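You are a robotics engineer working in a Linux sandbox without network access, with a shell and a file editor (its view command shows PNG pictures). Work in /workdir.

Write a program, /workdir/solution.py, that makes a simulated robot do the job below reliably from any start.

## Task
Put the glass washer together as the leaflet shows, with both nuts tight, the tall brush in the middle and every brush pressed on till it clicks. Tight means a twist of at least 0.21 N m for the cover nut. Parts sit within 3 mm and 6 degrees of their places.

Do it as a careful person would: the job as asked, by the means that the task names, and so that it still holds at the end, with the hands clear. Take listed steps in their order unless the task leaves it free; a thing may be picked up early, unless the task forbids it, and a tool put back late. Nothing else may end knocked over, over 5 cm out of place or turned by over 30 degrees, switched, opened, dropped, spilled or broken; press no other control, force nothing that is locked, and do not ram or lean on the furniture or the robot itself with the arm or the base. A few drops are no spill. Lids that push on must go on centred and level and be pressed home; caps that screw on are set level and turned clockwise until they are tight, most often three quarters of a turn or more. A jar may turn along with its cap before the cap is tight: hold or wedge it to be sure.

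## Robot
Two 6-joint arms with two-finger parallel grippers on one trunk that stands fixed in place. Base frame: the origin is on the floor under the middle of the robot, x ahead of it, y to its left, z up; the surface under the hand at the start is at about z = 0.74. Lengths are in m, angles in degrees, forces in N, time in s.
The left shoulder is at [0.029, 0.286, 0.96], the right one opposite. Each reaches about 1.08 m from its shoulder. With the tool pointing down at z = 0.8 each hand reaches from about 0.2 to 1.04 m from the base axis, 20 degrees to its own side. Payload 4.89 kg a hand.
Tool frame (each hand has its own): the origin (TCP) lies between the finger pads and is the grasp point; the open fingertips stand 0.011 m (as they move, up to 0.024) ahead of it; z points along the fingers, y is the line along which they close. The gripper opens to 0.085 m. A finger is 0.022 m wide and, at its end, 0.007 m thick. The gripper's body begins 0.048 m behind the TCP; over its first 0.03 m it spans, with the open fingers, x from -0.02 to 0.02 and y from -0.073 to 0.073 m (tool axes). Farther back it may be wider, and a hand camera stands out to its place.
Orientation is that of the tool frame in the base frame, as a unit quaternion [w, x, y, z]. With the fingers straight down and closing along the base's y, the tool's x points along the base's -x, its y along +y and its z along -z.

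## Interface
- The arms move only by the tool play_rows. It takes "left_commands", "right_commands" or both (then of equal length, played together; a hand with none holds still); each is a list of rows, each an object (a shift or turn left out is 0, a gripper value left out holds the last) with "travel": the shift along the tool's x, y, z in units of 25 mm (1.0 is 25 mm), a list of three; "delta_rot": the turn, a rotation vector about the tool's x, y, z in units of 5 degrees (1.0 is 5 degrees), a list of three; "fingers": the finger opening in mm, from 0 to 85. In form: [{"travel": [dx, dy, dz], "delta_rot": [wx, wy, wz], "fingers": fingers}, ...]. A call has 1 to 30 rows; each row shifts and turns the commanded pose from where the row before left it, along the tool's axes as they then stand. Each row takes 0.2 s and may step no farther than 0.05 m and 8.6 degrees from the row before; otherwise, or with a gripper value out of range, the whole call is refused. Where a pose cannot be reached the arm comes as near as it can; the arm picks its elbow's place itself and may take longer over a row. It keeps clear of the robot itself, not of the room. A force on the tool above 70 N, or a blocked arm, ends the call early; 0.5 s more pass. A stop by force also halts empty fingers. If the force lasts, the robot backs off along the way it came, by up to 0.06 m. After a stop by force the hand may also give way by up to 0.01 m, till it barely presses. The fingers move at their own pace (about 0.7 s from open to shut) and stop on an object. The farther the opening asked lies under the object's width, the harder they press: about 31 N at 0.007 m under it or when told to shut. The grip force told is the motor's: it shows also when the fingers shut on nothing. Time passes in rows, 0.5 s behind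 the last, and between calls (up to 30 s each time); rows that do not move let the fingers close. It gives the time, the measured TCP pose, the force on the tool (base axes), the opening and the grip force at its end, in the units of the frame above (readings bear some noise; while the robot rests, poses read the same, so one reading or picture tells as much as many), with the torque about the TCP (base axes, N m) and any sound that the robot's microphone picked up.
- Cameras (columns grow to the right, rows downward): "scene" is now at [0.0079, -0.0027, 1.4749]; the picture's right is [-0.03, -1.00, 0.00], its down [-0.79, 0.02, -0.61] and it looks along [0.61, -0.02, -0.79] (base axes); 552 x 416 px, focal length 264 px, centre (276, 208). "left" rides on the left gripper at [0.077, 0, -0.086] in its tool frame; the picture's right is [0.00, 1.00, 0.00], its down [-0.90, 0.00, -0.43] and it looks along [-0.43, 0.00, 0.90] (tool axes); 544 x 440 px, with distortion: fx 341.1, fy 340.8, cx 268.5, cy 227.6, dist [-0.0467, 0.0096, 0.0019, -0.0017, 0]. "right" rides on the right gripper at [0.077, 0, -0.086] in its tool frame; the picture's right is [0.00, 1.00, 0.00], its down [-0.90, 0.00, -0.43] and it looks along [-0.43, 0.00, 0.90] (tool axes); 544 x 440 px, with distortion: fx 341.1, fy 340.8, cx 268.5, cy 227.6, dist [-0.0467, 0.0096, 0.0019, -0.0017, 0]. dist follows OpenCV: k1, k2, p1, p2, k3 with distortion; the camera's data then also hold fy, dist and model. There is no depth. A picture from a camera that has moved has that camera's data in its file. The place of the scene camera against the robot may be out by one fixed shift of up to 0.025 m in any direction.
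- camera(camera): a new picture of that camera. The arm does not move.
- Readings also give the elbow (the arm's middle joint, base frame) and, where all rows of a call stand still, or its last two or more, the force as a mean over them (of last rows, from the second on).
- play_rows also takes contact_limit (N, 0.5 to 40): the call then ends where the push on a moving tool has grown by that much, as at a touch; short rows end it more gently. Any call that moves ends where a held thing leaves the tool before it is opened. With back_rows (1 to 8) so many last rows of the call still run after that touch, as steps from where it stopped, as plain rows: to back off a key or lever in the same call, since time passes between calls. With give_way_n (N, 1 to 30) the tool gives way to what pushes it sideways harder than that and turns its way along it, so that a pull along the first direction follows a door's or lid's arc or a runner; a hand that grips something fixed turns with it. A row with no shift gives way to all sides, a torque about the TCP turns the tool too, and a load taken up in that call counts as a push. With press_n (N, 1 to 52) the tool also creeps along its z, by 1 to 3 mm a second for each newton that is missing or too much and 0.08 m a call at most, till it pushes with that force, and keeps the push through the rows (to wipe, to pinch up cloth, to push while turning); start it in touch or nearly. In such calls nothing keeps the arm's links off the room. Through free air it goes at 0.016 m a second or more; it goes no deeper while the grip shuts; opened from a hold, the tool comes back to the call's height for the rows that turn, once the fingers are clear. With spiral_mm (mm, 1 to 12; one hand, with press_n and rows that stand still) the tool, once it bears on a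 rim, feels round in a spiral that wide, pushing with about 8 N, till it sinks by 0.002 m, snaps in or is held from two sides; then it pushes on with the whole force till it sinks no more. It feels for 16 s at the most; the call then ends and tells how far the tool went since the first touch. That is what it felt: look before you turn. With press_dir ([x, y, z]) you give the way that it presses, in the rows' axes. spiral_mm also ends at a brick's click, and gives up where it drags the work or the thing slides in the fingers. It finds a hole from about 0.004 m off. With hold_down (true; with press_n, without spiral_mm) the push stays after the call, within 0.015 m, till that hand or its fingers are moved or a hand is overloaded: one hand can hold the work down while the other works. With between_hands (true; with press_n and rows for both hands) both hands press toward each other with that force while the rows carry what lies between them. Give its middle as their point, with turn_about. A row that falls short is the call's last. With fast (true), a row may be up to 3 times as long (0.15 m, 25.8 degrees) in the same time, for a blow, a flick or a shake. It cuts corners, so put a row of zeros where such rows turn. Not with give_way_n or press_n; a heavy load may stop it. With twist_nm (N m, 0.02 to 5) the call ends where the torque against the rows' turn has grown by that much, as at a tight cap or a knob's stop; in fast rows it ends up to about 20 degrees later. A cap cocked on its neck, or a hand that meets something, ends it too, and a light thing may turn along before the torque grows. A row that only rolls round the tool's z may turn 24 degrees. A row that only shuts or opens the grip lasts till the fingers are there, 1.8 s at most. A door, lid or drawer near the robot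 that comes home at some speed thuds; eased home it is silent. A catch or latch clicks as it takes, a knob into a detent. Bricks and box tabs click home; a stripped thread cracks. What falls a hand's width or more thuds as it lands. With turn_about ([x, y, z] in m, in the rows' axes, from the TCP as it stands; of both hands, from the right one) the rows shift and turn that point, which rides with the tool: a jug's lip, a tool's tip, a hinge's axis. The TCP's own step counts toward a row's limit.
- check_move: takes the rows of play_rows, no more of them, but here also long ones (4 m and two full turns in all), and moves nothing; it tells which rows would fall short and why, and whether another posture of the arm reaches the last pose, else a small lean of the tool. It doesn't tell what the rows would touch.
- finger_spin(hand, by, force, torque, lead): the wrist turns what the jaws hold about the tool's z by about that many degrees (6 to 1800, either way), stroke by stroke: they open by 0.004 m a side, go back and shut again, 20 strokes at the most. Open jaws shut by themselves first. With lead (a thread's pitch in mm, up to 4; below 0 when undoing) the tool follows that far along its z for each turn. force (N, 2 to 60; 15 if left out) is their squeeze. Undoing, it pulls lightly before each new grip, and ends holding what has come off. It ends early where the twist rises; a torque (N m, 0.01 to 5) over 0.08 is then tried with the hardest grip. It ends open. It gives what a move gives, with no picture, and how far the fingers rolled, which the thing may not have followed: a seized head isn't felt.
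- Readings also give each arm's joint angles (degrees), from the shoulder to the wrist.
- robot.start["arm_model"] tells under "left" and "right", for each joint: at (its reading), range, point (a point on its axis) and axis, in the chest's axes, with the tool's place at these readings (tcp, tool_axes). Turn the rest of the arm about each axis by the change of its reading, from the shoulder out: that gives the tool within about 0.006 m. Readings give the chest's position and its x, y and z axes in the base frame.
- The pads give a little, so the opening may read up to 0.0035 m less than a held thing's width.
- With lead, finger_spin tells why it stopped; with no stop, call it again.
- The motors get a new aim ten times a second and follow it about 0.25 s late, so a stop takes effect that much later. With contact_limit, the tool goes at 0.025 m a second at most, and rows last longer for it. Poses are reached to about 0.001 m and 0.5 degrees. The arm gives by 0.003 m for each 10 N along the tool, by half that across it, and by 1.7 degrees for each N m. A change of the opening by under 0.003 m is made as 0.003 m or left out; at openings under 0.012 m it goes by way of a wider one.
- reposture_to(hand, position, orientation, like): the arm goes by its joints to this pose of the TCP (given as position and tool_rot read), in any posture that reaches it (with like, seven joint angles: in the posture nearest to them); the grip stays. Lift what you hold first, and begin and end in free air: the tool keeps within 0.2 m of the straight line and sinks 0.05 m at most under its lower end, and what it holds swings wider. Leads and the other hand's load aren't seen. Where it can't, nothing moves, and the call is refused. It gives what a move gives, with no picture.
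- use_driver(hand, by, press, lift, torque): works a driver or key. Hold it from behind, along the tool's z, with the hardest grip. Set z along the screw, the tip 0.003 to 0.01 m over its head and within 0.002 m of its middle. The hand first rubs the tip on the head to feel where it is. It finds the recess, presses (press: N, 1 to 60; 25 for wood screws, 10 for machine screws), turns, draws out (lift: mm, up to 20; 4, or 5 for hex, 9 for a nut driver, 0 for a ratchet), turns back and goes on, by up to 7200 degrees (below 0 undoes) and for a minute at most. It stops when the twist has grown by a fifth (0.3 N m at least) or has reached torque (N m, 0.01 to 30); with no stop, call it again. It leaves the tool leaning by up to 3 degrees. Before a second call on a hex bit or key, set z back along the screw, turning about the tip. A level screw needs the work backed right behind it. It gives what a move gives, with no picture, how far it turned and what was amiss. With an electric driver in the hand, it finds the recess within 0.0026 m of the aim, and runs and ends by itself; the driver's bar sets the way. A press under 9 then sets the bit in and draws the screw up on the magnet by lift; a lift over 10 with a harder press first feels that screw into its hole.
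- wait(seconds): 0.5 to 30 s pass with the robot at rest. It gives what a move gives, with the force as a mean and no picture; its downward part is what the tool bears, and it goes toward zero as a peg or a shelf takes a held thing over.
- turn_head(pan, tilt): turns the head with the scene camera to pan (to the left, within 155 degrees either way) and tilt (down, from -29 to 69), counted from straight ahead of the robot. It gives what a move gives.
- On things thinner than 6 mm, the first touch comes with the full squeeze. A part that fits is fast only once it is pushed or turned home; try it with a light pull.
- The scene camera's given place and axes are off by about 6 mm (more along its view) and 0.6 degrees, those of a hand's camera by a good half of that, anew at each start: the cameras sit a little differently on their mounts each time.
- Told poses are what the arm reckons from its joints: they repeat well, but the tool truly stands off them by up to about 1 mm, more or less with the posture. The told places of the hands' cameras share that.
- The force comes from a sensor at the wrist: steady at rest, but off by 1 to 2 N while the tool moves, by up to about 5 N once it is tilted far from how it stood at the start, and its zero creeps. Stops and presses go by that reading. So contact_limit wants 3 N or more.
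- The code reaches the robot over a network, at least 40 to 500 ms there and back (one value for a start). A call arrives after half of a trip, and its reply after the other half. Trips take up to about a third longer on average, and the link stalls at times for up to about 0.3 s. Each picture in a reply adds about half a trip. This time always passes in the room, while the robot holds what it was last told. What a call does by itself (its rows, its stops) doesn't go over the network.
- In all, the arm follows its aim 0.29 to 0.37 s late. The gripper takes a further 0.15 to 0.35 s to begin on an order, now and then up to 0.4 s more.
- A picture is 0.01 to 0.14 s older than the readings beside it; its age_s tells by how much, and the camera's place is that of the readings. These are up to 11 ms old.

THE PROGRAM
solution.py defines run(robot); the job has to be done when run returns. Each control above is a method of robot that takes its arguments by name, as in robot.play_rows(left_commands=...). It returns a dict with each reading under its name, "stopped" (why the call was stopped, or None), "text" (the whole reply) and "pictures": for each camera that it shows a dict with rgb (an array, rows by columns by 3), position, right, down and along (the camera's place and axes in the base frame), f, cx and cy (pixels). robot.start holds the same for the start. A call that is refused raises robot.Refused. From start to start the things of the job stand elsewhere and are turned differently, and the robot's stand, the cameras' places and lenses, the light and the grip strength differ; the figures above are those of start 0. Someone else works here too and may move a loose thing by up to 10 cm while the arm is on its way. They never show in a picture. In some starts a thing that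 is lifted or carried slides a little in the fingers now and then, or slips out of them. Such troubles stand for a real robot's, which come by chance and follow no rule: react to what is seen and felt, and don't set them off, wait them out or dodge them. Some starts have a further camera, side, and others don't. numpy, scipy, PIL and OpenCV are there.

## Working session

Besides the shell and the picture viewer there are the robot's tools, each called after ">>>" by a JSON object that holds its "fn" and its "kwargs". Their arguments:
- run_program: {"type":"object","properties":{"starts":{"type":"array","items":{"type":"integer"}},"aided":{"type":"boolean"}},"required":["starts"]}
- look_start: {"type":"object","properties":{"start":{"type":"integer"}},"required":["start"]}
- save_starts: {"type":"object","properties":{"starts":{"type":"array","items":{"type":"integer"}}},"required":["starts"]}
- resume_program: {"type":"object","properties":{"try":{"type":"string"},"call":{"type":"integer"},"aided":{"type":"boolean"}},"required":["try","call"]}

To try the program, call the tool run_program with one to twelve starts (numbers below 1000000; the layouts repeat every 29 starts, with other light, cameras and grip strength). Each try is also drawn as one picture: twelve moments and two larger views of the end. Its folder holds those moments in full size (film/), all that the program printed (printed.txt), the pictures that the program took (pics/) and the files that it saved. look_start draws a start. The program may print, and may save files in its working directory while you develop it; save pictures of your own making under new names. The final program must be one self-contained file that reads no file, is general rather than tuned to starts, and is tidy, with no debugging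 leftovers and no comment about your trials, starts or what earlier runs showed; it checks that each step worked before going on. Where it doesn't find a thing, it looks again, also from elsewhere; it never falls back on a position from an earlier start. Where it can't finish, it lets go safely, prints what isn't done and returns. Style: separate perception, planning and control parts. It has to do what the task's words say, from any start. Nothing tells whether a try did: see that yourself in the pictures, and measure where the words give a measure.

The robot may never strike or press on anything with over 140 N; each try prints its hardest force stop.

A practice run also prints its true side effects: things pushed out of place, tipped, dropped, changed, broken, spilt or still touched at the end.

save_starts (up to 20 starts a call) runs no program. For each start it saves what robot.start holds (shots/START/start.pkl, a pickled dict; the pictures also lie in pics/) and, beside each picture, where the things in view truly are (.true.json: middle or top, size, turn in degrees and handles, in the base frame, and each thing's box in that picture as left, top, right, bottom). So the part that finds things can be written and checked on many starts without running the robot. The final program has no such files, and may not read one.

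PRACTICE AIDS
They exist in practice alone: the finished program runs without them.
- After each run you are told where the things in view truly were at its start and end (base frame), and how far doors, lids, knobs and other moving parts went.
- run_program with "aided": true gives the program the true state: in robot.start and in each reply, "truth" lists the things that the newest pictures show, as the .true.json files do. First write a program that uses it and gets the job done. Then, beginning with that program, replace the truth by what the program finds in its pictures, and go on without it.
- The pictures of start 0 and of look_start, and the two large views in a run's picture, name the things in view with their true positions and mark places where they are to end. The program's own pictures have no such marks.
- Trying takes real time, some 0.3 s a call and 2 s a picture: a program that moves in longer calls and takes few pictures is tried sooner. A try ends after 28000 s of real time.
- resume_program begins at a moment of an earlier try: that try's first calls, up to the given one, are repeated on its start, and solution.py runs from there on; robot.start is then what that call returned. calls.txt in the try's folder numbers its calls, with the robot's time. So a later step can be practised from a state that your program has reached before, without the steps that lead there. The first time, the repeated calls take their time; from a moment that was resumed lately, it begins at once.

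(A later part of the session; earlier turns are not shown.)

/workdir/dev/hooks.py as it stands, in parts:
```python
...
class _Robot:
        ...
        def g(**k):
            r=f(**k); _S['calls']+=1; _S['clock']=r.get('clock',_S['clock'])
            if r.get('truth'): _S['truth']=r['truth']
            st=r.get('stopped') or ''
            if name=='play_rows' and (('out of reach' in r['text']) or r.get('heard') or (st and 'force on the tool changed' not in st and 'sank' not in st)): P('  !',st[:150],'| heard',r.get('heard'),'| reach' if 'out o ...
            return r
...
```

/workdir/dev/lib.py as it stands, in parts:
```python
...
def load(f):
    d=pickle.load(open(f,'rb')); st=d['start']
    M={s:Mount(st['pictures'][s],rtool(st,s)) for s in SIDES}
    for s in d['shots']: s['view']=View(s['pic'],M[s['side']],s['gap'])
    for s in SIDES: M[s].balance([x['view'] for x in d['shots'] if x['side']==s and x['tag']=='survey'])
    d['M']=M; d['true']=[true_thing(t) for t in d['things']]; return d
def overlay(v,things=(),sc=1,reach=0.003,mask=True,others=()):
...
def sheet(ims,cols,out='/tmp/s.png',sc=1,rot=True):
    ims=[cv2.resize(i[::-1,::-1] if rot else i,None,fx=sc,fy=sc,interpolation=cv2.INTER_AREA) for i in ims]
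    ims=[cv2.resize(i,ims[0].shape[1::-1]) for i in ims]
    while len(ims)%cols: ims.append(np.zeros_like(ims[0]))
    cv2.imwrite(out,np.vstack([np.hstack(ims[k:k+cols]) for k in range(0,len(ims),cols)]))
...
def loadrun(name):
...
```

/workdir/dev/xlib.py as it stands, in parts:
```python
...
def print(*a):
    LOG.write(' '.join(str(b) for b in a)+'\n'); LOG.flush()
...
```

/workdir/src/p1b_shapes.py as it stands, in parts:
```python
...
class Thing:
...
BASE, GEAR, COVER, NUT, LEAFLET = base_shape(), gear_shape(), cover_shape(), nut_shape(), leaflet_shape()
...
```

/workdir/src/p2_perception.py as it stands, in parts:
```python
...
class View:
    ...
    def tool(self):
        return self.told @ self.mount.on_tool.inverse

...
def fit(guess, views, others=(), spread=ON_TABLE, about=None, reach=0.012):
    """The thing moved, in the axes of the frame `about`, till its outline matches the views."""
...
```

```bash
cd /workdir; cut -c1-175 runs/014_start0/log.txt | head -62; echo; grep -n "" runs/014_start4/log.txt | cut -d: -f2- | grep -v "pre \|gripped\|done" | cut -c1-175 | head -60
```

```text
[94 c53 p16] pre R gear [0.604, -0.404, 0.769] moved [0.3 0.1] sc 0.96/1.00 yaw 0 op 40 TRUE d=[-0.6 -0.5  0. ] tilt 0
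[99 c57 p17] gripped R [ 0.9  0.7 37.1] ax [ -0.2  -0.1 -57.3] sc 0.86/0.64 gap 17.7 TRUE d=[-0.8 -0.4  0. ] tilt 0
[105 c61 p18] held R [ 2.3  0.4 35.5] ax [ -0.2  -0.1 -57.3] d [ 1.4 -0.2 -1.6] sc 0.96/0.64 gap 17.7 TRUE d=[ 0.9 -0.4 -2.2] tilt 0
[105 c61 p18] base R [-0.1  0.2] -0.07 sc 0.97/0.58
[110 c65 p18] touch R [ 0.5  0.1 -0.3] [-0.1 -0.   0.1] F [0.2 0.2 2. ] T [ 0.01 -0.02  0.01]  stopped in row 1 (right hand): the force on the tool changed 
[113 c67 p18] done R gear 1
[118 c70 p19] pre R gear [0.551, -0.251, 0.769] moved [ 0.4 -0.1] sc 0.98/1.00 yaw 0 op 40 TRUE d=[-0.4 -0.7  0. ] tilt 0
[123 c74 p20] gripped R [ 0.5  0.4 36.8] ax [  0.2   0.3 -57.3] sc 0.89/0.61 gap 17.7 TRUE d=[-0.7 -0.2  0. ] tilt 0
[128 c78 p21] held R [ 1.8  0.2 35.7] ax [  0.2   0.3 -57.3] d [ 1.3 -0.2 -1.1] sc 0.89/0.64 gap 17.7 TRUE d=[ 0.7 -1.  -1.3] tilt 0
[128 c78 p21] base R [ 1.4 -0.3] -0.08 sc 0.96/0.52
[131 c80 p21] touch R [ 0.8  0.4 -0. ] [-0.1 -0.1 -0.1] F [ 0.  -0.1  0.6] T [ 0.03 -0.01  0.  ]  stopped in row 1 (right hand): the force on the tool changed 
[134 c82 p21] done R gear 3
[138 c85 p22] pre R gear [0.436, -0.251, 0.769] moved [0.3 0.4] sc 0.96/1.00 yaw 0 op 40 TRUE d=[-0.2 -0.8  0. ] tilt 0
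[143 c89 p23] gripped R [ 0.2  0.4 37.3] ax [ -0.1   0.2 -57.3] sc 0.96/0.64 gap 18.0 TRUE d=[-0.3 -1.4  0. ] tilt 0
[149 c93 p24] held R [ 1.4  0.3 36. ] ax [ -0.1   0.2 -57.3] d [ 1.3 -0.2 -1.4] sc 0.93/0.64 gap 18.0 TRUE d=[ 1.4 -0.6 -1.8] tilt 0
[149 c93 p24] base R [ 0.2 -0.1] 0.17 sc 1.00/0.31
[155 c97 p24] touch R [ 0.5 -0.2  0.1] [ 0.  -0.1  0.1] F [ 0.8 -0.7  2.5] T [0.13 0.09 0.02]  stopped in row 1 (right hand): the force on the tool changed 
[158 c100 p24] done R gear 4
[166 c103 p25] pre L gear [0.42, 0.183, 0.769] moved [-0.2  2.2] sc 0.93/1.00 yaw 0 op 40 TRUE d=[-0.2 -0.5  0. ] tilt 0
[172 c107 p26] gripped L [-0.   1.2 36.4] ax [  0.   -0.1 -57.3] sc 0.96/0.63 gap 17.7 TRUE d=[-0.2 -1.3  0. ] tilt 0
[178 c111 p27] held L [ 0.4  1.7 36.8] ax [  0.   -0.1 -57.3] d [0.4 0.6 0.3] sc 0.81/0.63 gap 17.7 TRUE d=[-1.7 -1.9  0.1] tilt 0
[178 c111 p27] base L [1.  1.7] -0.10 sc 1.00/0.19
[182 c115 p27] touch L [ 0.6  0.7 19.4] [ 0.1 -0.   0.3] F [ 1.2  1.7 -0.3] T [ 0.05 -0.03  0.  ]  stopped in row 1 (left hand): the force on the tool changed  
[186 c116 p27] spiral L [0.7 1.6 0.2] [ 0.1  0.1 -0.2] F [ 0.  -0.1  0.7] T [-0.01 -0.07  0.  ]  stopped in row 3 (left hand): it sank and bears again, or is 
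[188 c118 p27] done L gear 2
[192 c121 p28] pre L gear [0.606, 0.213, 0.769] moved [-0.9  2.3] sc 0.96/1.00 yaw 0 op 40 TRUE d=[-0.3 -1.   0. ] tilt 0
[198 c125 p29] gripped L [-0.2  1.2 37.1] ax [  0.   -0.2 -57.3] sc 0.86/0.65 gap 17.7 TRUE d=[-0.2 -1.3  0. ] tilt 0
[203 c129 p30] held L [ 0.9  1.1 35.7] ax [  0.   -0.2 -57.3] d [ 1.1 -0.1 -1.4] sc 0.96/0.63 gap 17.7 TRUE d=[-1.  -1.7 -1.7] tilt 0
[203 c129 p30] base L [1.2 0.3] -0.09 sc 0.89/0.53
[206 c131 p30] touch L [ 0.3  0.3 -0. ] [ 0.1 -0.2 -0. ] F [0.1 0.3 0. ] T [-0.01  0.01  0.02]  stopped in row 1 (left hand): the force on the tool changed  
[209 c133 p30] done L gear 5
[214 c136 p31] pre L cover [0.475, 0.398, 0.753] moved [-1.9  2.1] sc 0.79/0.84 yaw -8 op 34 TRUE d=[ 1.2 -0.4  0. ] tilt 0
[221 c140 p32] gripped L [  0.7 -69.   30. ] ax [  0.2   0.1 -57.3] sc 0.63/0.39 gap 12.0 TRUE d=[ 0.7 -1.5  0. ] tilt 0
[227 c144 p33] held L [  1.  -69.2  29.4] ax [  0.3  -0.3 -57.3] d [ 0.2 -0.2 -0.6] sc 0.96/0.38 gap 12.0 TRUE d=[ 1.7  0.7 -0.6] tilt 0
[227 c144 p33] base L [0. 0.] 0.00 sc 0.00/0.00
[232 c148 p33] touch L [ 0.1  0.  20.6] [ 0.2 -0.2 -0.3] F [ 0.   0.2 -2.1] T [0.02 0.11 0.  ]  stopped in row 2 (left hand): the force on the tool changed  
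[241 c149 p33] spiral L [-3.5 -0.5  1.5] [ 0.   0.4 -0.6] F [ 2.2  0.1 -1.8] T [0.01 0.07 0.03]  stopped in row 3 (left hand): it sank and bears again, or is 
[243 c151 p33] done L the cover
[248 c154 p34] pre L nut [0.376, 0.092, 0.748] moved [ 1.3 -0.8] sc 1.00/1.00 yaw 0 op 46 TRUE d=[-0.5 -1.3  0.5] tilt 0
[254 c158 p35] gripped L [-0.6  0.9 25.9] ax [  0.4  -0.  -57.3] sc 1.00/0.50 gap 28.5 TRUE d=[-0.7 -1.4  0.5] tilt 1
[260 c162 p36] held L [-1.1  0.9 26.6] ax [  0.4  -0.  -57.3] d [-0.5  0.   0.7] sc 1.00/0.50 gap 28.5 TRUE d=[-0.8 -1.7 -0. ] tilt 1
[260 c162 p36] base L [ 2.1 10.3] -0.46 sc 0.32/0.24
[264 c165 p36] touch L [-0.   0.8 15.2] [0.  0.  0.1] F [-0.3  1.2 -0.1] T [ 0.03 -0.05  0.02]  stopped in row 1 (left hand): the force on the tool changed  
[268 c166 p36] spiral L [-0.3  1.9  7.9] [-0.   0.  -0.1] F [0.6 0.1 0.7] T [-0.03 -0.02 -0.01]  stopped in row 3 (left hand): it sank and bears again, or is 
[288 c167 p36] screw L [ 0.   0.  -1.3] [-179.7    0.3    0. ] F [-0.2  0.1 -0.4] T [-0.02 -0.03  0.  ]   360.0
[315 c169 p36] screw L [ 0.4  0.1 -2.3] [179.9   1.    0.1] F [-0.2  0.  -0.4] T [ 0.01 -0.03  0.  ]   360.0
[316 c170 p36]   !  | heard None | reach ['left_commands']
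[316 c170 p36] TROUBLE the left hand did not get there: out of reach
[321 c172 p36]   !  | heard None | reach ['left_commands']
[321 c172 p36] TROUBLE the left hand did not get there: out of reach
[326 c174 p36]   !  | heard None | reach ['left_commands']
[326 c174 p36] TROUBLE the left hand did not get there: out of reach
[330 c176 p36]   !  | heard None | reach ['left_commands']
[330 c176 p36] TROUBLE the left hand did not get there: out of reach
[335 c178 p36]   !  | heard None | reach ['left_commands']
[335 c178 p36] TROUBLE the left hand did not get there: out of reach
[339 c180 p36]   !  | heard None | reach ['left_commands']
[339 c180 p36] TROUBLE the left hand did not get there: out of reach
[339 c180 p36] END todo ['nut 1', 'nut 2', 'the tall brush', 'short brush 1', 'short brush 2', 'short brush 3', 'short brush 4'] real 213 cpu 35

[121 c59 p18] held R [ 2.1 -1.1 35.1] ax [ -0.2  -0.  -57.3] d [ 1.1 -0.2 -1.8] sc 1.00/0.65 gap 17.5 TRUE d=[ 1.4  0.7 -1.7] tilt 0
[121 c59 p18] base R [-0.9  0. ] 0.15 sc 0.95/0.62
[125 c61 p18] touch R [-0.4 -0.5 -0.1] [-0.1  0.   0. ] F [ 0.3  0.3 -0.1] T [-0.03  0.06  0.02]  stopped in row 1 (right hand): the force on the tool changed 
[150 c74 p21] held L [ 1.3  1.1 37.3] ax [ -0.1   0.  -57.3] d [ 1.   0.1 -0.3] sc 0.93/0.64 gap 17.5 TRUE d=[ 0.4 -1.7 -0.1] tilt 0
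[150 c74 p21] base L [-0.2  0.1] -0.07 sc 1.00/0.26
[157 c78 p21] touch L [ 0.2  0.  -0.3] [-0.1 -0.1 -0. ] F [ 0.3 -0.9  0.7] T [0.1  0.01 0.02]  stopped in row 1 (left hand): the force on the tool changed  
[184 c91 p24] held R [ 1.7 -1.1 35.7] ax [ -0.2  -0.  -57.3] d [ 1.2 -0.2 -2.2] sc 0.85/0.63 gap 17.5 TRUE d=[ 1.4  1.9 -2.3] tilt 0
[184 c91 p24] base R [-0.5 -0.3] 0.25 sc 1.00/0.25
[190 c95 p24] touch R [-0.1 -0.2 -0.2] [-0.2  0.   0.1] F [-0.9 -0.3  0.1] T [-0.1  -0.01  0.02]  stopped in row 1 (right hand): the force on the tool changed 
[212 c109 p27] held R [ 2.  -1.  36.6] ax [ -0.2   0.3 -57.3] d [ 1.1 -0.1 -1.2] sc 0.89/0.65 gap 17.8 TRUE d=[ 1.7  0.5 -0.9] tilt 0
[212 c109 p27] base R [ 0.8 -0.3] -0.04 sc 0.96/0.52
[215 c111 p27] touch R [-0.5 -0.4 18.2] [0.1 0.4 0. ] F [ 0.7  0.2 -0.9] T [-0.03  0.05 -0.01]  stopped in row 1 (right hand): the force on the tool changed 
[228 c112 p27] spiral R [-2.3 -1.7 -0.5] [ 0.1  0.6 -0. ] F [0.4 1.1 1.2] T [-0.01  0.    0.01]  stopped in row 3 (right hand): it sank and bears again, or i 
[247 c125 p30] held R [ 2.6 -1.3 35.1] ax [ -0.4  -0.1 -57.3] d [ 1.7 -0.4 -2. ] sc 0.89/0.63 gap 17.5 TRUE d=[ 0.8  2.7 -2.3] tilt 0
[247 c125 p30] base R [-0.5 -0.4] 0.40 sc 0.99/0.49
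[254 c129 p30] touch R [-0.5 -0.1 -0. ] [-0.1 -0.   0.1] F [-0.1 -0.3 -0.6] T [-0.04 -0.01  0.03]  stopped in row 1 (right hand): the force on the tool changed 
[276 c142 p33] held R [ 0.2 69.1 30.1] ax [  0.5   0.2 -57.3] d [ 0.  -0.4 -1.2] sc 0.92/0.34 gap 11.9 TRUE d=[-0.  -0.7 -1. ] tilt 0
[276 c142 p33] base R [0. 0.] 0.00 sc 0.00/0.00
[280 c144 p33] touch R [-0.2  0.2 28.6] [ 0.1 -0.2  0.1] F [ 0.1  0.  -1.6] T [ 0.    0.05 -0.01]  stopped in row 2 (right hand): the force on the tool changed 
[287 c145 p33] spiral R [-2.3 -0.8  1.5] [0.8 1.4 1.3] F [-0.1  0.3  0.1] T [0.   0.15 0.  ]  stopped in row 3 (right hand): it sank and bears again, or i 
[311 c158 p36] held R [ 0.2 -0.9 26.6] ax [ -0.3  -0.1 -57.3] d [-0.2  0.   0.2] sc 1.00/0.50 gap 27.6 TRUE d=[-0.4  1.1  0.2] tilt 0
[311 c158 p36] base R [-1.5 -0.2] 0.54 sc 1.00/0.31
[316 c161 p36] touch R [-0.6 -0.3 15.6] [ 0.  -0.1 -0.3] F [-0.6  0.   0.5] T [-0.05 -0.03  0.  ]  stopped in row 1 (right hand): the force on the tool changed 
[319 c162 p36] spiral R [-1.6 -0.4  7.9] [ 0.  -0.1 -0.1] F [0.  0.4 0.8] T [-0.04  0.1   0.  ]  stopped in row 3 (right hand): it sank and bears again, or i 
[350 c163 p36] screw R [-1.  -0.1 -1.2] [ 0.  -0.  -0.3] F [ 0.   0.5 -0.3] T [-0.09 -0.06  0.  ]   360.0
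[382 c165 p36] screw R [-0.9  0.1 -2.4] [ 0.3  0.2 -0.2] F [-0.2  0.2  0.2] T [-0.04 -0.06 -0.02]   360.0
[414 c167 p36] screw R [-1.   0.  -3.4] [-0.5  0.5 -0.2] F [0.1 0.2 0.3] T [-0.05 -0.03 -0.01]   360.0
[445 c169 p36] screw R [-1.2  0.2 -4.6] [ 0.2  0.1 -0.2] F [-0.1  0.1 -0.2] T [-0.04 -0.05  0.01]   360.0
[477 c171 p36] screw R [-1.1  0.  -5.9] [ 0.2  0.3 -0.1] F [0.4 0.5 0.1] T [-0.11  0.01  0.03]   360.0
[509 c173 p36] screw R [-1.  -0.1 -7. ] [-0.1  0.2 -0.1] F [ 0.3  0.4 -0.2] T [-0.1  -0.01  0.02]   360.0
[523 c175 p36] screw R [ 0.  -0.5 -7.5] [-21.7   0.3  -0. ] F [-0.2  0.2  0. ] T [-0.08 -0.05 -0.01]  the twist at the wrist rose to the torque asked for 9.0
[544 c188 p39] held R [-0.4 -0.9 26.2] ax [  0.   -0.  -57.3] d [-0.1 -0.   0.2] sc 1.00/0.50 gap 28.3 TRUE d=[-0.3  0.3  0.4] tilt 1
[544 c188 p39] base R [-2.   0.2] 0.56 sc 1.00/0.19
[548 c190 p39] touch R [ 0.2 -0.1 14.9] [ 0.   0.  -0.2] F [-0.1 -0.3 -0.5] T [-0.04 -0.01 -0.01]  stopped in row 1 (right hand): the force on the tool changed 
[552 c191 p39] spiral R [-0.5 -0.4  7.7] [0.  0.7 0. ] F [0.7 0.6 0.5] T [-0.04 -0.07 -0.02]  stopped in row 3 (right hand): it sank and bears again, or i 
[582 c192 p39] screw R [-0.4  0.2 -0.5] [ 0.3  0.3 -0.3] F [ 0.1 -0.2  0.3] T [ 0.03 -0.01 -0.01]   360.0
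[613 c194 p39] screw R [-0.8  0.3 -1.6] [-0.3  0.1 -0.1] F [ 0.3  0.5 -0.3] T [-0.06  0.02  0.  ]   360.0
[644 c196 p39] screw R [-0.1  0.3 -2.5] [-0.   0.5  0.5] F [-0.2  0.7 -0.2] T [-0.11 -0.07  0.01]   360.0
[675 c198 p39] screw R [-0.6  0.2 -3.6] [ 0.3 -0.1 -0.7] F [ 0.3  0.5 -0.7] T [-0.12  0.01 -0.01]   360.0
[706 c200 p39] screw R [-0.1 -0.1 -5. ] [-0.   0.5  1. ] F [ 0.5  0.  -0.5] T [-0.01  0.01 -0.01]   360.0
[737 c202 p39] screw R [-0.3  0.1 -6.2] [ 0.2  0.2 -0.2] F [ 0.4  0.3 -0.2] T [-0.06  0.01  0.  ]   360.0
[752 c204 p39] screw R [-0.3  0.1 -6.5] [-20.    0.1   0.1] F [0.9 0.4 0.2] T [-0.08  0.1   0.01]  the twist at the wrist rose to the torque asked for 8.0
[774 c217 p42] held R [84.9 -1.   2. ] ax [-57.3   0.    0. ] d [-0.1 -0.2 -0.6] sc 0.93/0.42 gap 51.4 TRUE d=[-0.7  1.5 -0.3] tilt 45
[787 c222 p42] TROUBLE there is no room to put on the tall brush
[787 c222 p42] TROUBLE there is no room to put on the tall brush
[787 c222 p42] TROUBLE there is no room to put on the tall brush
[787 c222 p42] TROUBLE there is no room to put on the tall brush
[787 c222 p42] TROUBLE there is no room to put on the tall brush
[787 c222 p42] TROUBLE there is no room to put on the tall brush
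[787 c222 p42] END todo ['the tall brush', 'short brush 1', 'short brush 2', 'short brush 3', 'short brush 4'] real 556 cpu 27
```

```bash
cd /workdir && cat > dev/t_c.py <<'E'
exec(open('/workdir/dev/lib.py').read())
ims=[]
for n in (0,4):
    d=loadrun(f'014_start{n}'); pre,g,h=d['V'][31:34]; t=Thing(COVER,g.tool@h.load.frame)
    for v,tt in ((pre,t),(g,t),(h,Thing(COVER,h.tool@h.load.frame))):
        a=fit(tt,[v]); b=fit(tt,[v],spread=(.005,.005,.005,.02,.02,.02)); print(((a.frame.origin-tt.frame.origin)*1000).round(1),'%.2f %.2f'%(a.frame.yaw-tt.frame.yaw,a.score),((b.frame.origin-tt.frame.origin)*1000).round(1),np.degrees(b.frame.axes[:2,2]).round(2),'%.2f %.2f'%(b.frame.yaw-tt.frame.yaw,b.score))
        ims.append(overlay(v,[a],sc=2,mask=False))
sheet(ims[:2],2,sc=0.9)
E
python dev/t_c.py
```

```text
[ 0.5 -1.1  0. ] 0.41 0.79 [ 0.5 -1.1  2.2] [0.66 0.15] 0.43 0.90
[0. 0. 0.] 0.00 0.63 [ 0.  -0.2  1.1] [-0.47 -0.25] -0.06 0.75
[-0.  -0.2  0. ] -0.20 0.88 [ 0.1 -0.3  0.6] [0.32 0.01] -0.28 0.96
[0.5 0.  0. ] 0.11 0.89 [ 0.4 -0.4  1.4] [-0.15 -0.17] 0.05 0.91
[0. 0. 0.] -0.00 0.67 [ 0.  -0.3  1.2] [-0.26  0.38] 0.11 0.86
[-0.1  0.   0. ] 0.06 0.78 [-0.4 -0.   1.2] [0.22 0.24] 0.13 0.92
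```

View /tmp/s.png

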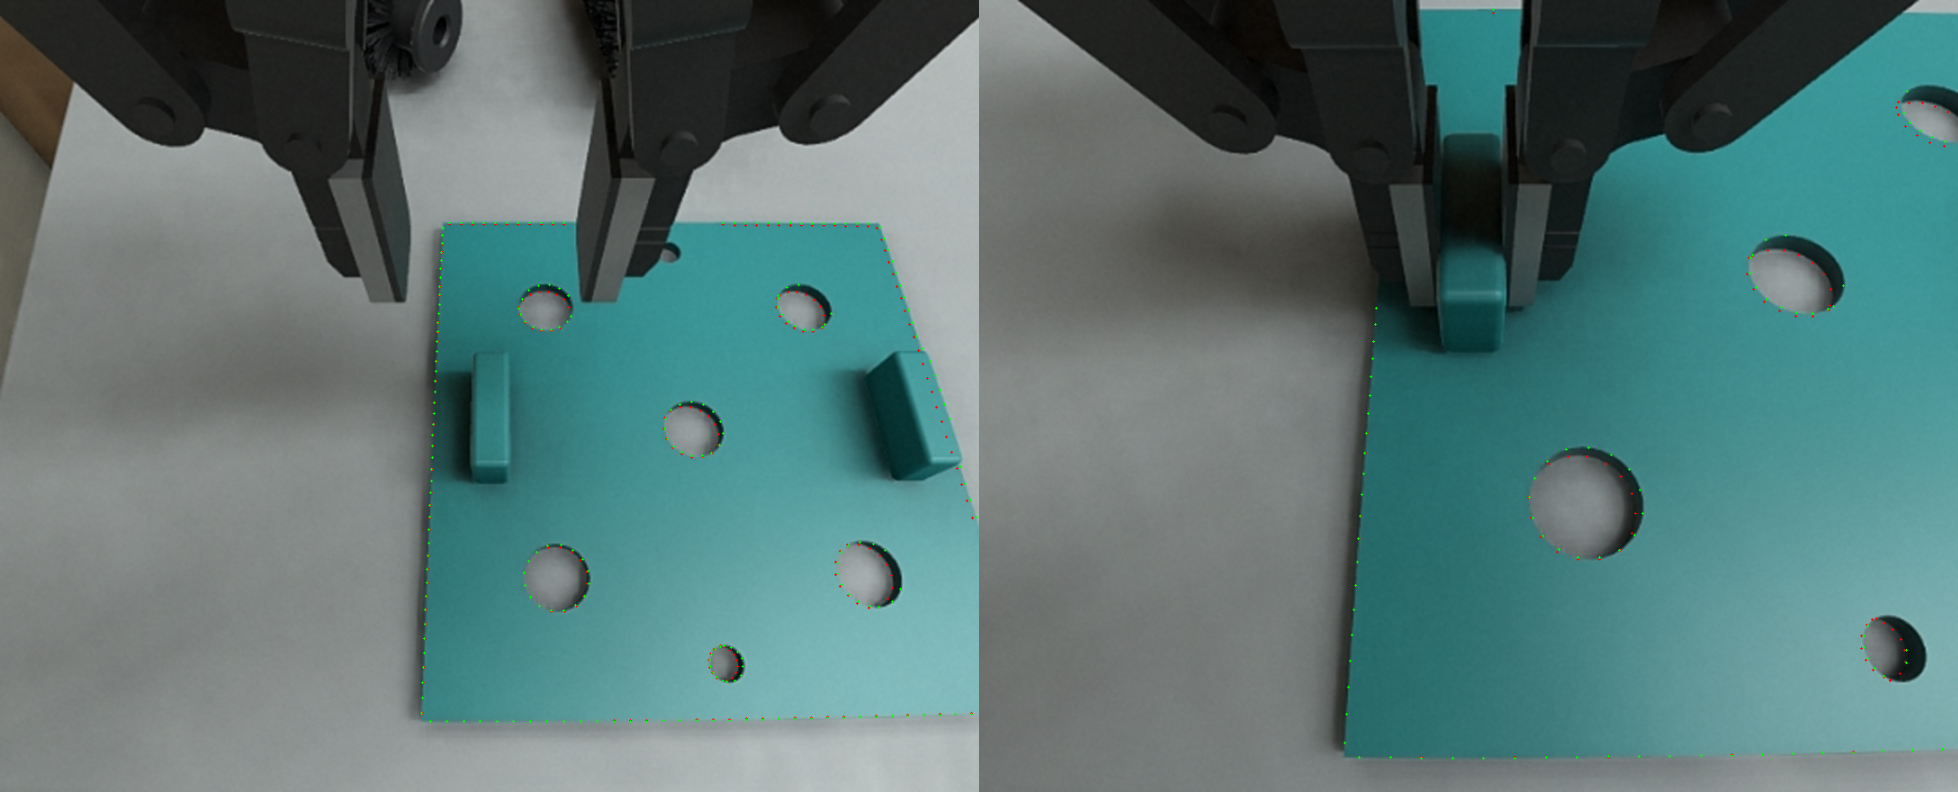

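```bash
cd /workdir && wc -l src/*.py dev/*.py && cat src/p0_head.py src/p1_geometry.py src/p1b_shapes.py
```

```text
   23 src/p0_head.py
  101 src/p1_geometry.py
  152 src/p1b_shapes.py
  254 src/p2_perception.py
  130 src/p2b_search.py
  164 src/p3_planning.py
  151 src/p4_control.py
  356 src/p5_job.py
    7 dev/build.py
   24 dev/cam0.py
   38 dev/collect.py
   29 dev/colstat.py
   11 dev/dump.py
   63 dev/fit0.py
   52 dev/hooks.py
   30 dev/layouts.py
   51 dev/lib.py
   20 dev/meas.py
   14 dev/sheet.py
    8 dev/t_c.py
    8 dev/t_cal.py
    8 dev/t_cal2.py
   12 dev/t_cal3.py
    9 dev/t_g.py
   18 dev/t_held.py
   11 dev/t_paint.py
   25 dev/t_plan.py
   23 dev/t_survey.py
    4 dev/tmp_view.py
   70 dev/xlib.py
 1866 total
"""Assembles the five-brush glass washer as its leaflet shows.

Order of work: five gears, the cover, both nuts, the tall brush, the four short brushes.
Everything is found with the two hand cameras. The file has these parts:

    geometry    poses, and the shapes of the parts and of the hand
    perception  pictures in, places of things out
    planning    which hand, which grip, which way
    control     the robot's calls
    job         the steps, their checks and their retries

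Lengths are in metres, angles in degrees, forces in newtons.
"""
from dataclasses import dataclass, field
from functools import cache, cached_property
from itertools import product

import cv2
import numpy as np
from scipy import ndimage
from scipy.spatial import ConvexHull, cKDTree
from scipy.spatial.transform import Rotation


# ======================================================================================
# Geometry
# ======================================================================================

SIDES = {"left": 1, "right": -1}
FINGERS_DOWN = np.diag([-1.0, 1.0, -1.0])
CAMERA_PLACE = np.array([0.077, 0.0, -0.086])    # in the tool's frame
CAMERA_AXIS = np.array([-0.431, 0.0, 0.902])
OPEN = 0.085


def turn(axis, degrees):
    """The rotation matrix about the axis "x", "y" or "z"."""
    c, s = np.cos(np.radians(degrees)), np.sin(np.radians(degrees))
    return np.array({"x": [[1, 0, 0], [0, c, -s], [0, s, c]],
                     "y": [[c, 0, s], [0, 1, 0], [-s, 0, c]],
                     "z": [[c, -s, 0], [s, c, 0], [0, 0, 1]]}[axis], dtype=float)


def wrap(angle, period=360.0):
    return (angle + period / 2) % period - period / 2


def heading(vector):
    return float(np.degrees(np.arctan2(vector[1], vector[0])))


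def unit(vector):
    return np.asarray(vector, float) / np.linalg.norm(vector, axis=-1, keepdims=True)


@dataclass
class Frame:
    """A place and its axes (the columns of a matrix)."""
    origin: np.ndarray
    axes: np.ndarray = field(default_factory=lambda: np.eye(3))

    def __post_init__(self):
        self.origin = np.array(self.origin, float)

    def __call__(self, points):
        return np.asarray(points, float) @ self.axes.T + self.origin

    def __matmul__(self, other):
        return Frame(self(other.origin), self.axes @ other.axes)

    @property
    def inverse(self):
        return Frame(-self.origin @ self.axes, self.axes.T)

    @property
    def yaw(self):
        return heading(self.axes[:, 0])

    @property
    def tilt(self):
        return float(np.degrees(np.arccos(np.clip(self.axes[2, 2], -1, 1))))

    def nudged(self, step):
        """Shifted by step[:3] along its own axes and turned by the rotation vector step[3:]."""
        return self @ Frame(step[:3], Rotation.from_rotvec(step[3:]).as_matrix())


def upright(x, y, z, yaw=0.0):
    return Frame([x, y, z], turn("z", yaw))


def pose(position, yaw=0.0, pitch=0.0, roll=0.0):
    """A tool pose. All angles 0: fingers down, camera toward the robot. Yaw counts whole turns."""
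    return np.array([*position, yaw, pitch, roll], float)


def tool_frame(tool_pose):
    yaw, pitch, roll = tool_pose[3:]
    return Frame(tool_pose[:3], turn("z", yaw) @ turn("y", -pitch) @ turn("x", roll) @ FINGERS_DOWN)


def pose_of(frame, near_yaw):
    yaw, pitch, roll = Rotation.from_matrix(frame.axes @ FINGERS_DOWN).as_euler("ZYX", degrees=True)
    return pose(frame.origin, near_yaw + wrap(yaw - near_yaw), -pitch, roll)


def raised(tool_pose, height):
    return tool_pose + np.array([0, 0, height, 0, 0, 0])


def at_height(tool_pose, z):
    return raised(tool_pose, z - tool_pose[2])


def advanced(tool_pose, distance):
    """The pose moved along the fingers."""
    return pose(tool_frame(tool_pose)([0, 0, distance]), *tool_pose[3:])


def viewing_pose(target, distance, yaw=0.0, pitch=0.0):
    """The tool pose at which the hand camera looks at the target from that distance."""
    axes = tool_frame(pose([0, 0, 0], yaw, pitch)).axes
    return pose(np.asarray(target) - axes @ (CAMERA_AXIS * distance + CAMERA_PLACE), yaw, pitch)



# --------------------------------------------------------------------------------------
# Shapes. A part's frame has its origin under its middle and z pointing up through it.
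# --------------------------------------------------------------------------------------

def circle(radius, z=0.0, centre=(0.0, 0.0), count=32):
    angles = np.linspace(0, 2 * np.pi, count, endpoint=False)
    return np.c_[centre[0] + radius * np.cos(angles), centre[1] + radius * np.sin(angles),
                 np.full(count, z)]


def revolved(*profile, centre=(0.0, 0.0)):
    """A convex solid from (radius, z) pairs."""
    return np.vstack([circle(radius, z, centre) for radius, z in profile])


def box(xs, ys, zs):
    return np.array(list(product(xs, ys, zs)), float)


def rounded_slab(half_width, radius, bottom, top, bevel):
    inner = half_width - radius
    ring = revolved((radius - bevel, bottom), (radius, bottom + bevel),
                    (radius, top - bevel), (radius - bevel, top))
    return ring + np.c_[np.where(ring[:, :2] >= 0, inner, -inner), np.zeros(len(ring))]


def surface_points(solids, spacing=0.004):
    """Points spread evenly over the surfaces of convex solids."""
    points = []
    for solid in solids:
        for a, b, c in solid[ConvexHull(solid, qhull_options="QJ").simplices]:
            longest = np.linalg.norm([b - a, c - a, c - b], axis=1).max()
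            u, v = np.meshgrid(*2 * [np.linspace(0, 1, int(longest / spacing) + 2)])
            keep = u + v <= 1 + 1e-9
            points.append(a + np.outer(u[keep], b - a) + np.outer(v[keep], c - a))
    points = np.vstack(points)
    return points[np.unique(np.round(points / spacing), axis=0, return_index=True)[1]]


@dataclass(eq=False)
class Shape:
    name: str
    paint: str
    solids: list                # convex pieces that make up the whole of it
    faces: list                 # convex pieces whose outline shows in its paint
    rough: float = 0.0          # how ragged that outline is
    holes: tuple = ()           # (x, y, radius), through the first solid

    @cached_property
    def points(self):
        return surface_points(self.solids)

    @cached_property
    def height(self):
        return max(solid[:, 2].max() for solid in self.solids)


@dataclass(eq=False)
class Thing:
    shape: Shape
    frame: Frame
    score: float = 0.0          # the share of its outline that the pictures bear out
    seen: float = 0.0           # how much outline they show, in whole outlines

    @property
    def middle(self):
        return self.frame([0, 0, self.shape.height / 2])

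    @property
    def points(self):
        return self.frame(self.shape.points)

    @property
    def solids(self):
        return [self.frame(solid) for solid in self.shape.solids]


TABLE = 0.74
PINS = [(0.0, 0.0), *product((-0.0496, 0.0496), repeat=2)]
STUDS = [(-0.075, 0.0), (0.075, 0.0)]
BRUSH_RADIUS = 0.026


def base_shape():
    body = rounded_slab(0.095, 0.020, 0.006, 0.020, 0.0015)
    studs = [revolved((0.004, 0.020), (0.004, 0.053), centre=stud) for stud in STUDS]
    return Shape("base", "teal", [body, *studs], [body])


def gear_shape():
    solids = [revolved((0.0365, 0), (0.0365, 0.010)), revolved((0.009, 0.010), (0.009, 0.040)),
              revolved((0.0055, 0.040), (0.0055, 0.058))]
    return Shape("gear", "cream", solids, [circle(0.035, 0.010, count=48)], rough=0.002)


def cover_shape():
    plate = box((-0.09, 0.09), (-0.09, 0.09), (0, 0.004))
    ribs = [box((-0.02, 0.02), (y - 0.006, y + 0.006), (0.004, 0.026)) for y in (-0.07, 0.07)]
    holes = [(*pin, 0.01025) for pin in PINS] + [(*stud, 0.005) for stud in STUDS]
    return Shape("cover", "teal", [plate, *ribs], [plate], holes=tuple(holes))


def nut_shape():
    body = revolved((0.0142, 0.004), (0.0142, 0.016), (0.0132, 0.017))
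    return Shape("nut", "yellow", [body, revolved((0.009, 0), (0.009, 0.004))], [body], rough=0.0004)


def brush_shape(name, length):
    bristles = revolved((0.0255, 0.016), (0.0265, 0.020), (0.0265, length - 0.020),
                        (0.023, length - 0.008), (0.013, length))
    hub = [revolved((0.018, 0), (0.018, 0.004)), revolved((0.012, 0.004), (0.012, 0.016))]
    return Shape(name, "black", [bristles, *hub], [bristles, *hub], rough=0.0012)


def leaflet_shape():
    sheet = np.array([[x, y, z] for y in (-0.21, 0.21) for x, z in ((0, 0), (0.135, 0.265))])
    stand = np.vstack([sheet, [[0.193, -0.21, 0], [0.193, 0.21, 0]]])
    return Shape("leaflet", "cream", [stand], [sheet], rough=0.0025)


BASE, GEAR, COVER, NUT, LEAFLET = base_shape(), gear_shape(), cover_shape(), nut_shape(), leaflet_shape()
TALL_BRUSH, SHORT_BRUSH = brush_shape("tall brush", 0.155), brush_shape("short brush", 0.115)
BRUSHES = (TALL_BRUSH, SHORT_BRUSH)
KIT = {LEAFLET: 1, BASE: 1, COVER: 1, GEAR: 5, NUT: 2, TALL_BRUSH: 1, SHORT_BRUSH: 4}


def fingertip(gap):
    """How far the fingertips stand ahead of the tool's origin."""
    return 0.024 - 0.013 * ((gap - 0.010) / 0.075) ** 2


def finger_solids(gap):
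    inner, tip = gap / 2, fingertip(gap)
    pad = [(inner, tip), (inner + 0.008, tip), (inner + 0.015, tip - 0.022),
           (inner + 0.017, tip - 0.042), (inner, tip - 0.042)]
    links = [(inner, tip - 0.040), (inner + 0.030, tip - 0.043), (inner + 0.034, tip - 0.052),
             (0.071, -0.075), (0.071, -0.095), (0.010, -0.095)]
    return [np.array([[x, side * y, z] for y, z in section for x in (-half, half)])
            for side in (-1, 1) for section, half in ((pad, 0.011), (links, 0.015))]


PALM = box((-0.02, 0.02), (-0.04, 0.04), (-0.048, -0.115))
WRIST = [revolved((0.025, -0.08), (0.04, -0.11), (0.045, -0.30)),
         box((0.0, 0.105), (-0.024, 0.024), (-0.086, -0.14)),
         box((-0.066, 0.0), (-0.024, 0.024), (-0.091, -0.14))]


@cache
def hand_points(gap):
    return np.vstack([surface_points(finger_solids(gap)), surface_points([PALM, *WRIST], 0.010)])
```

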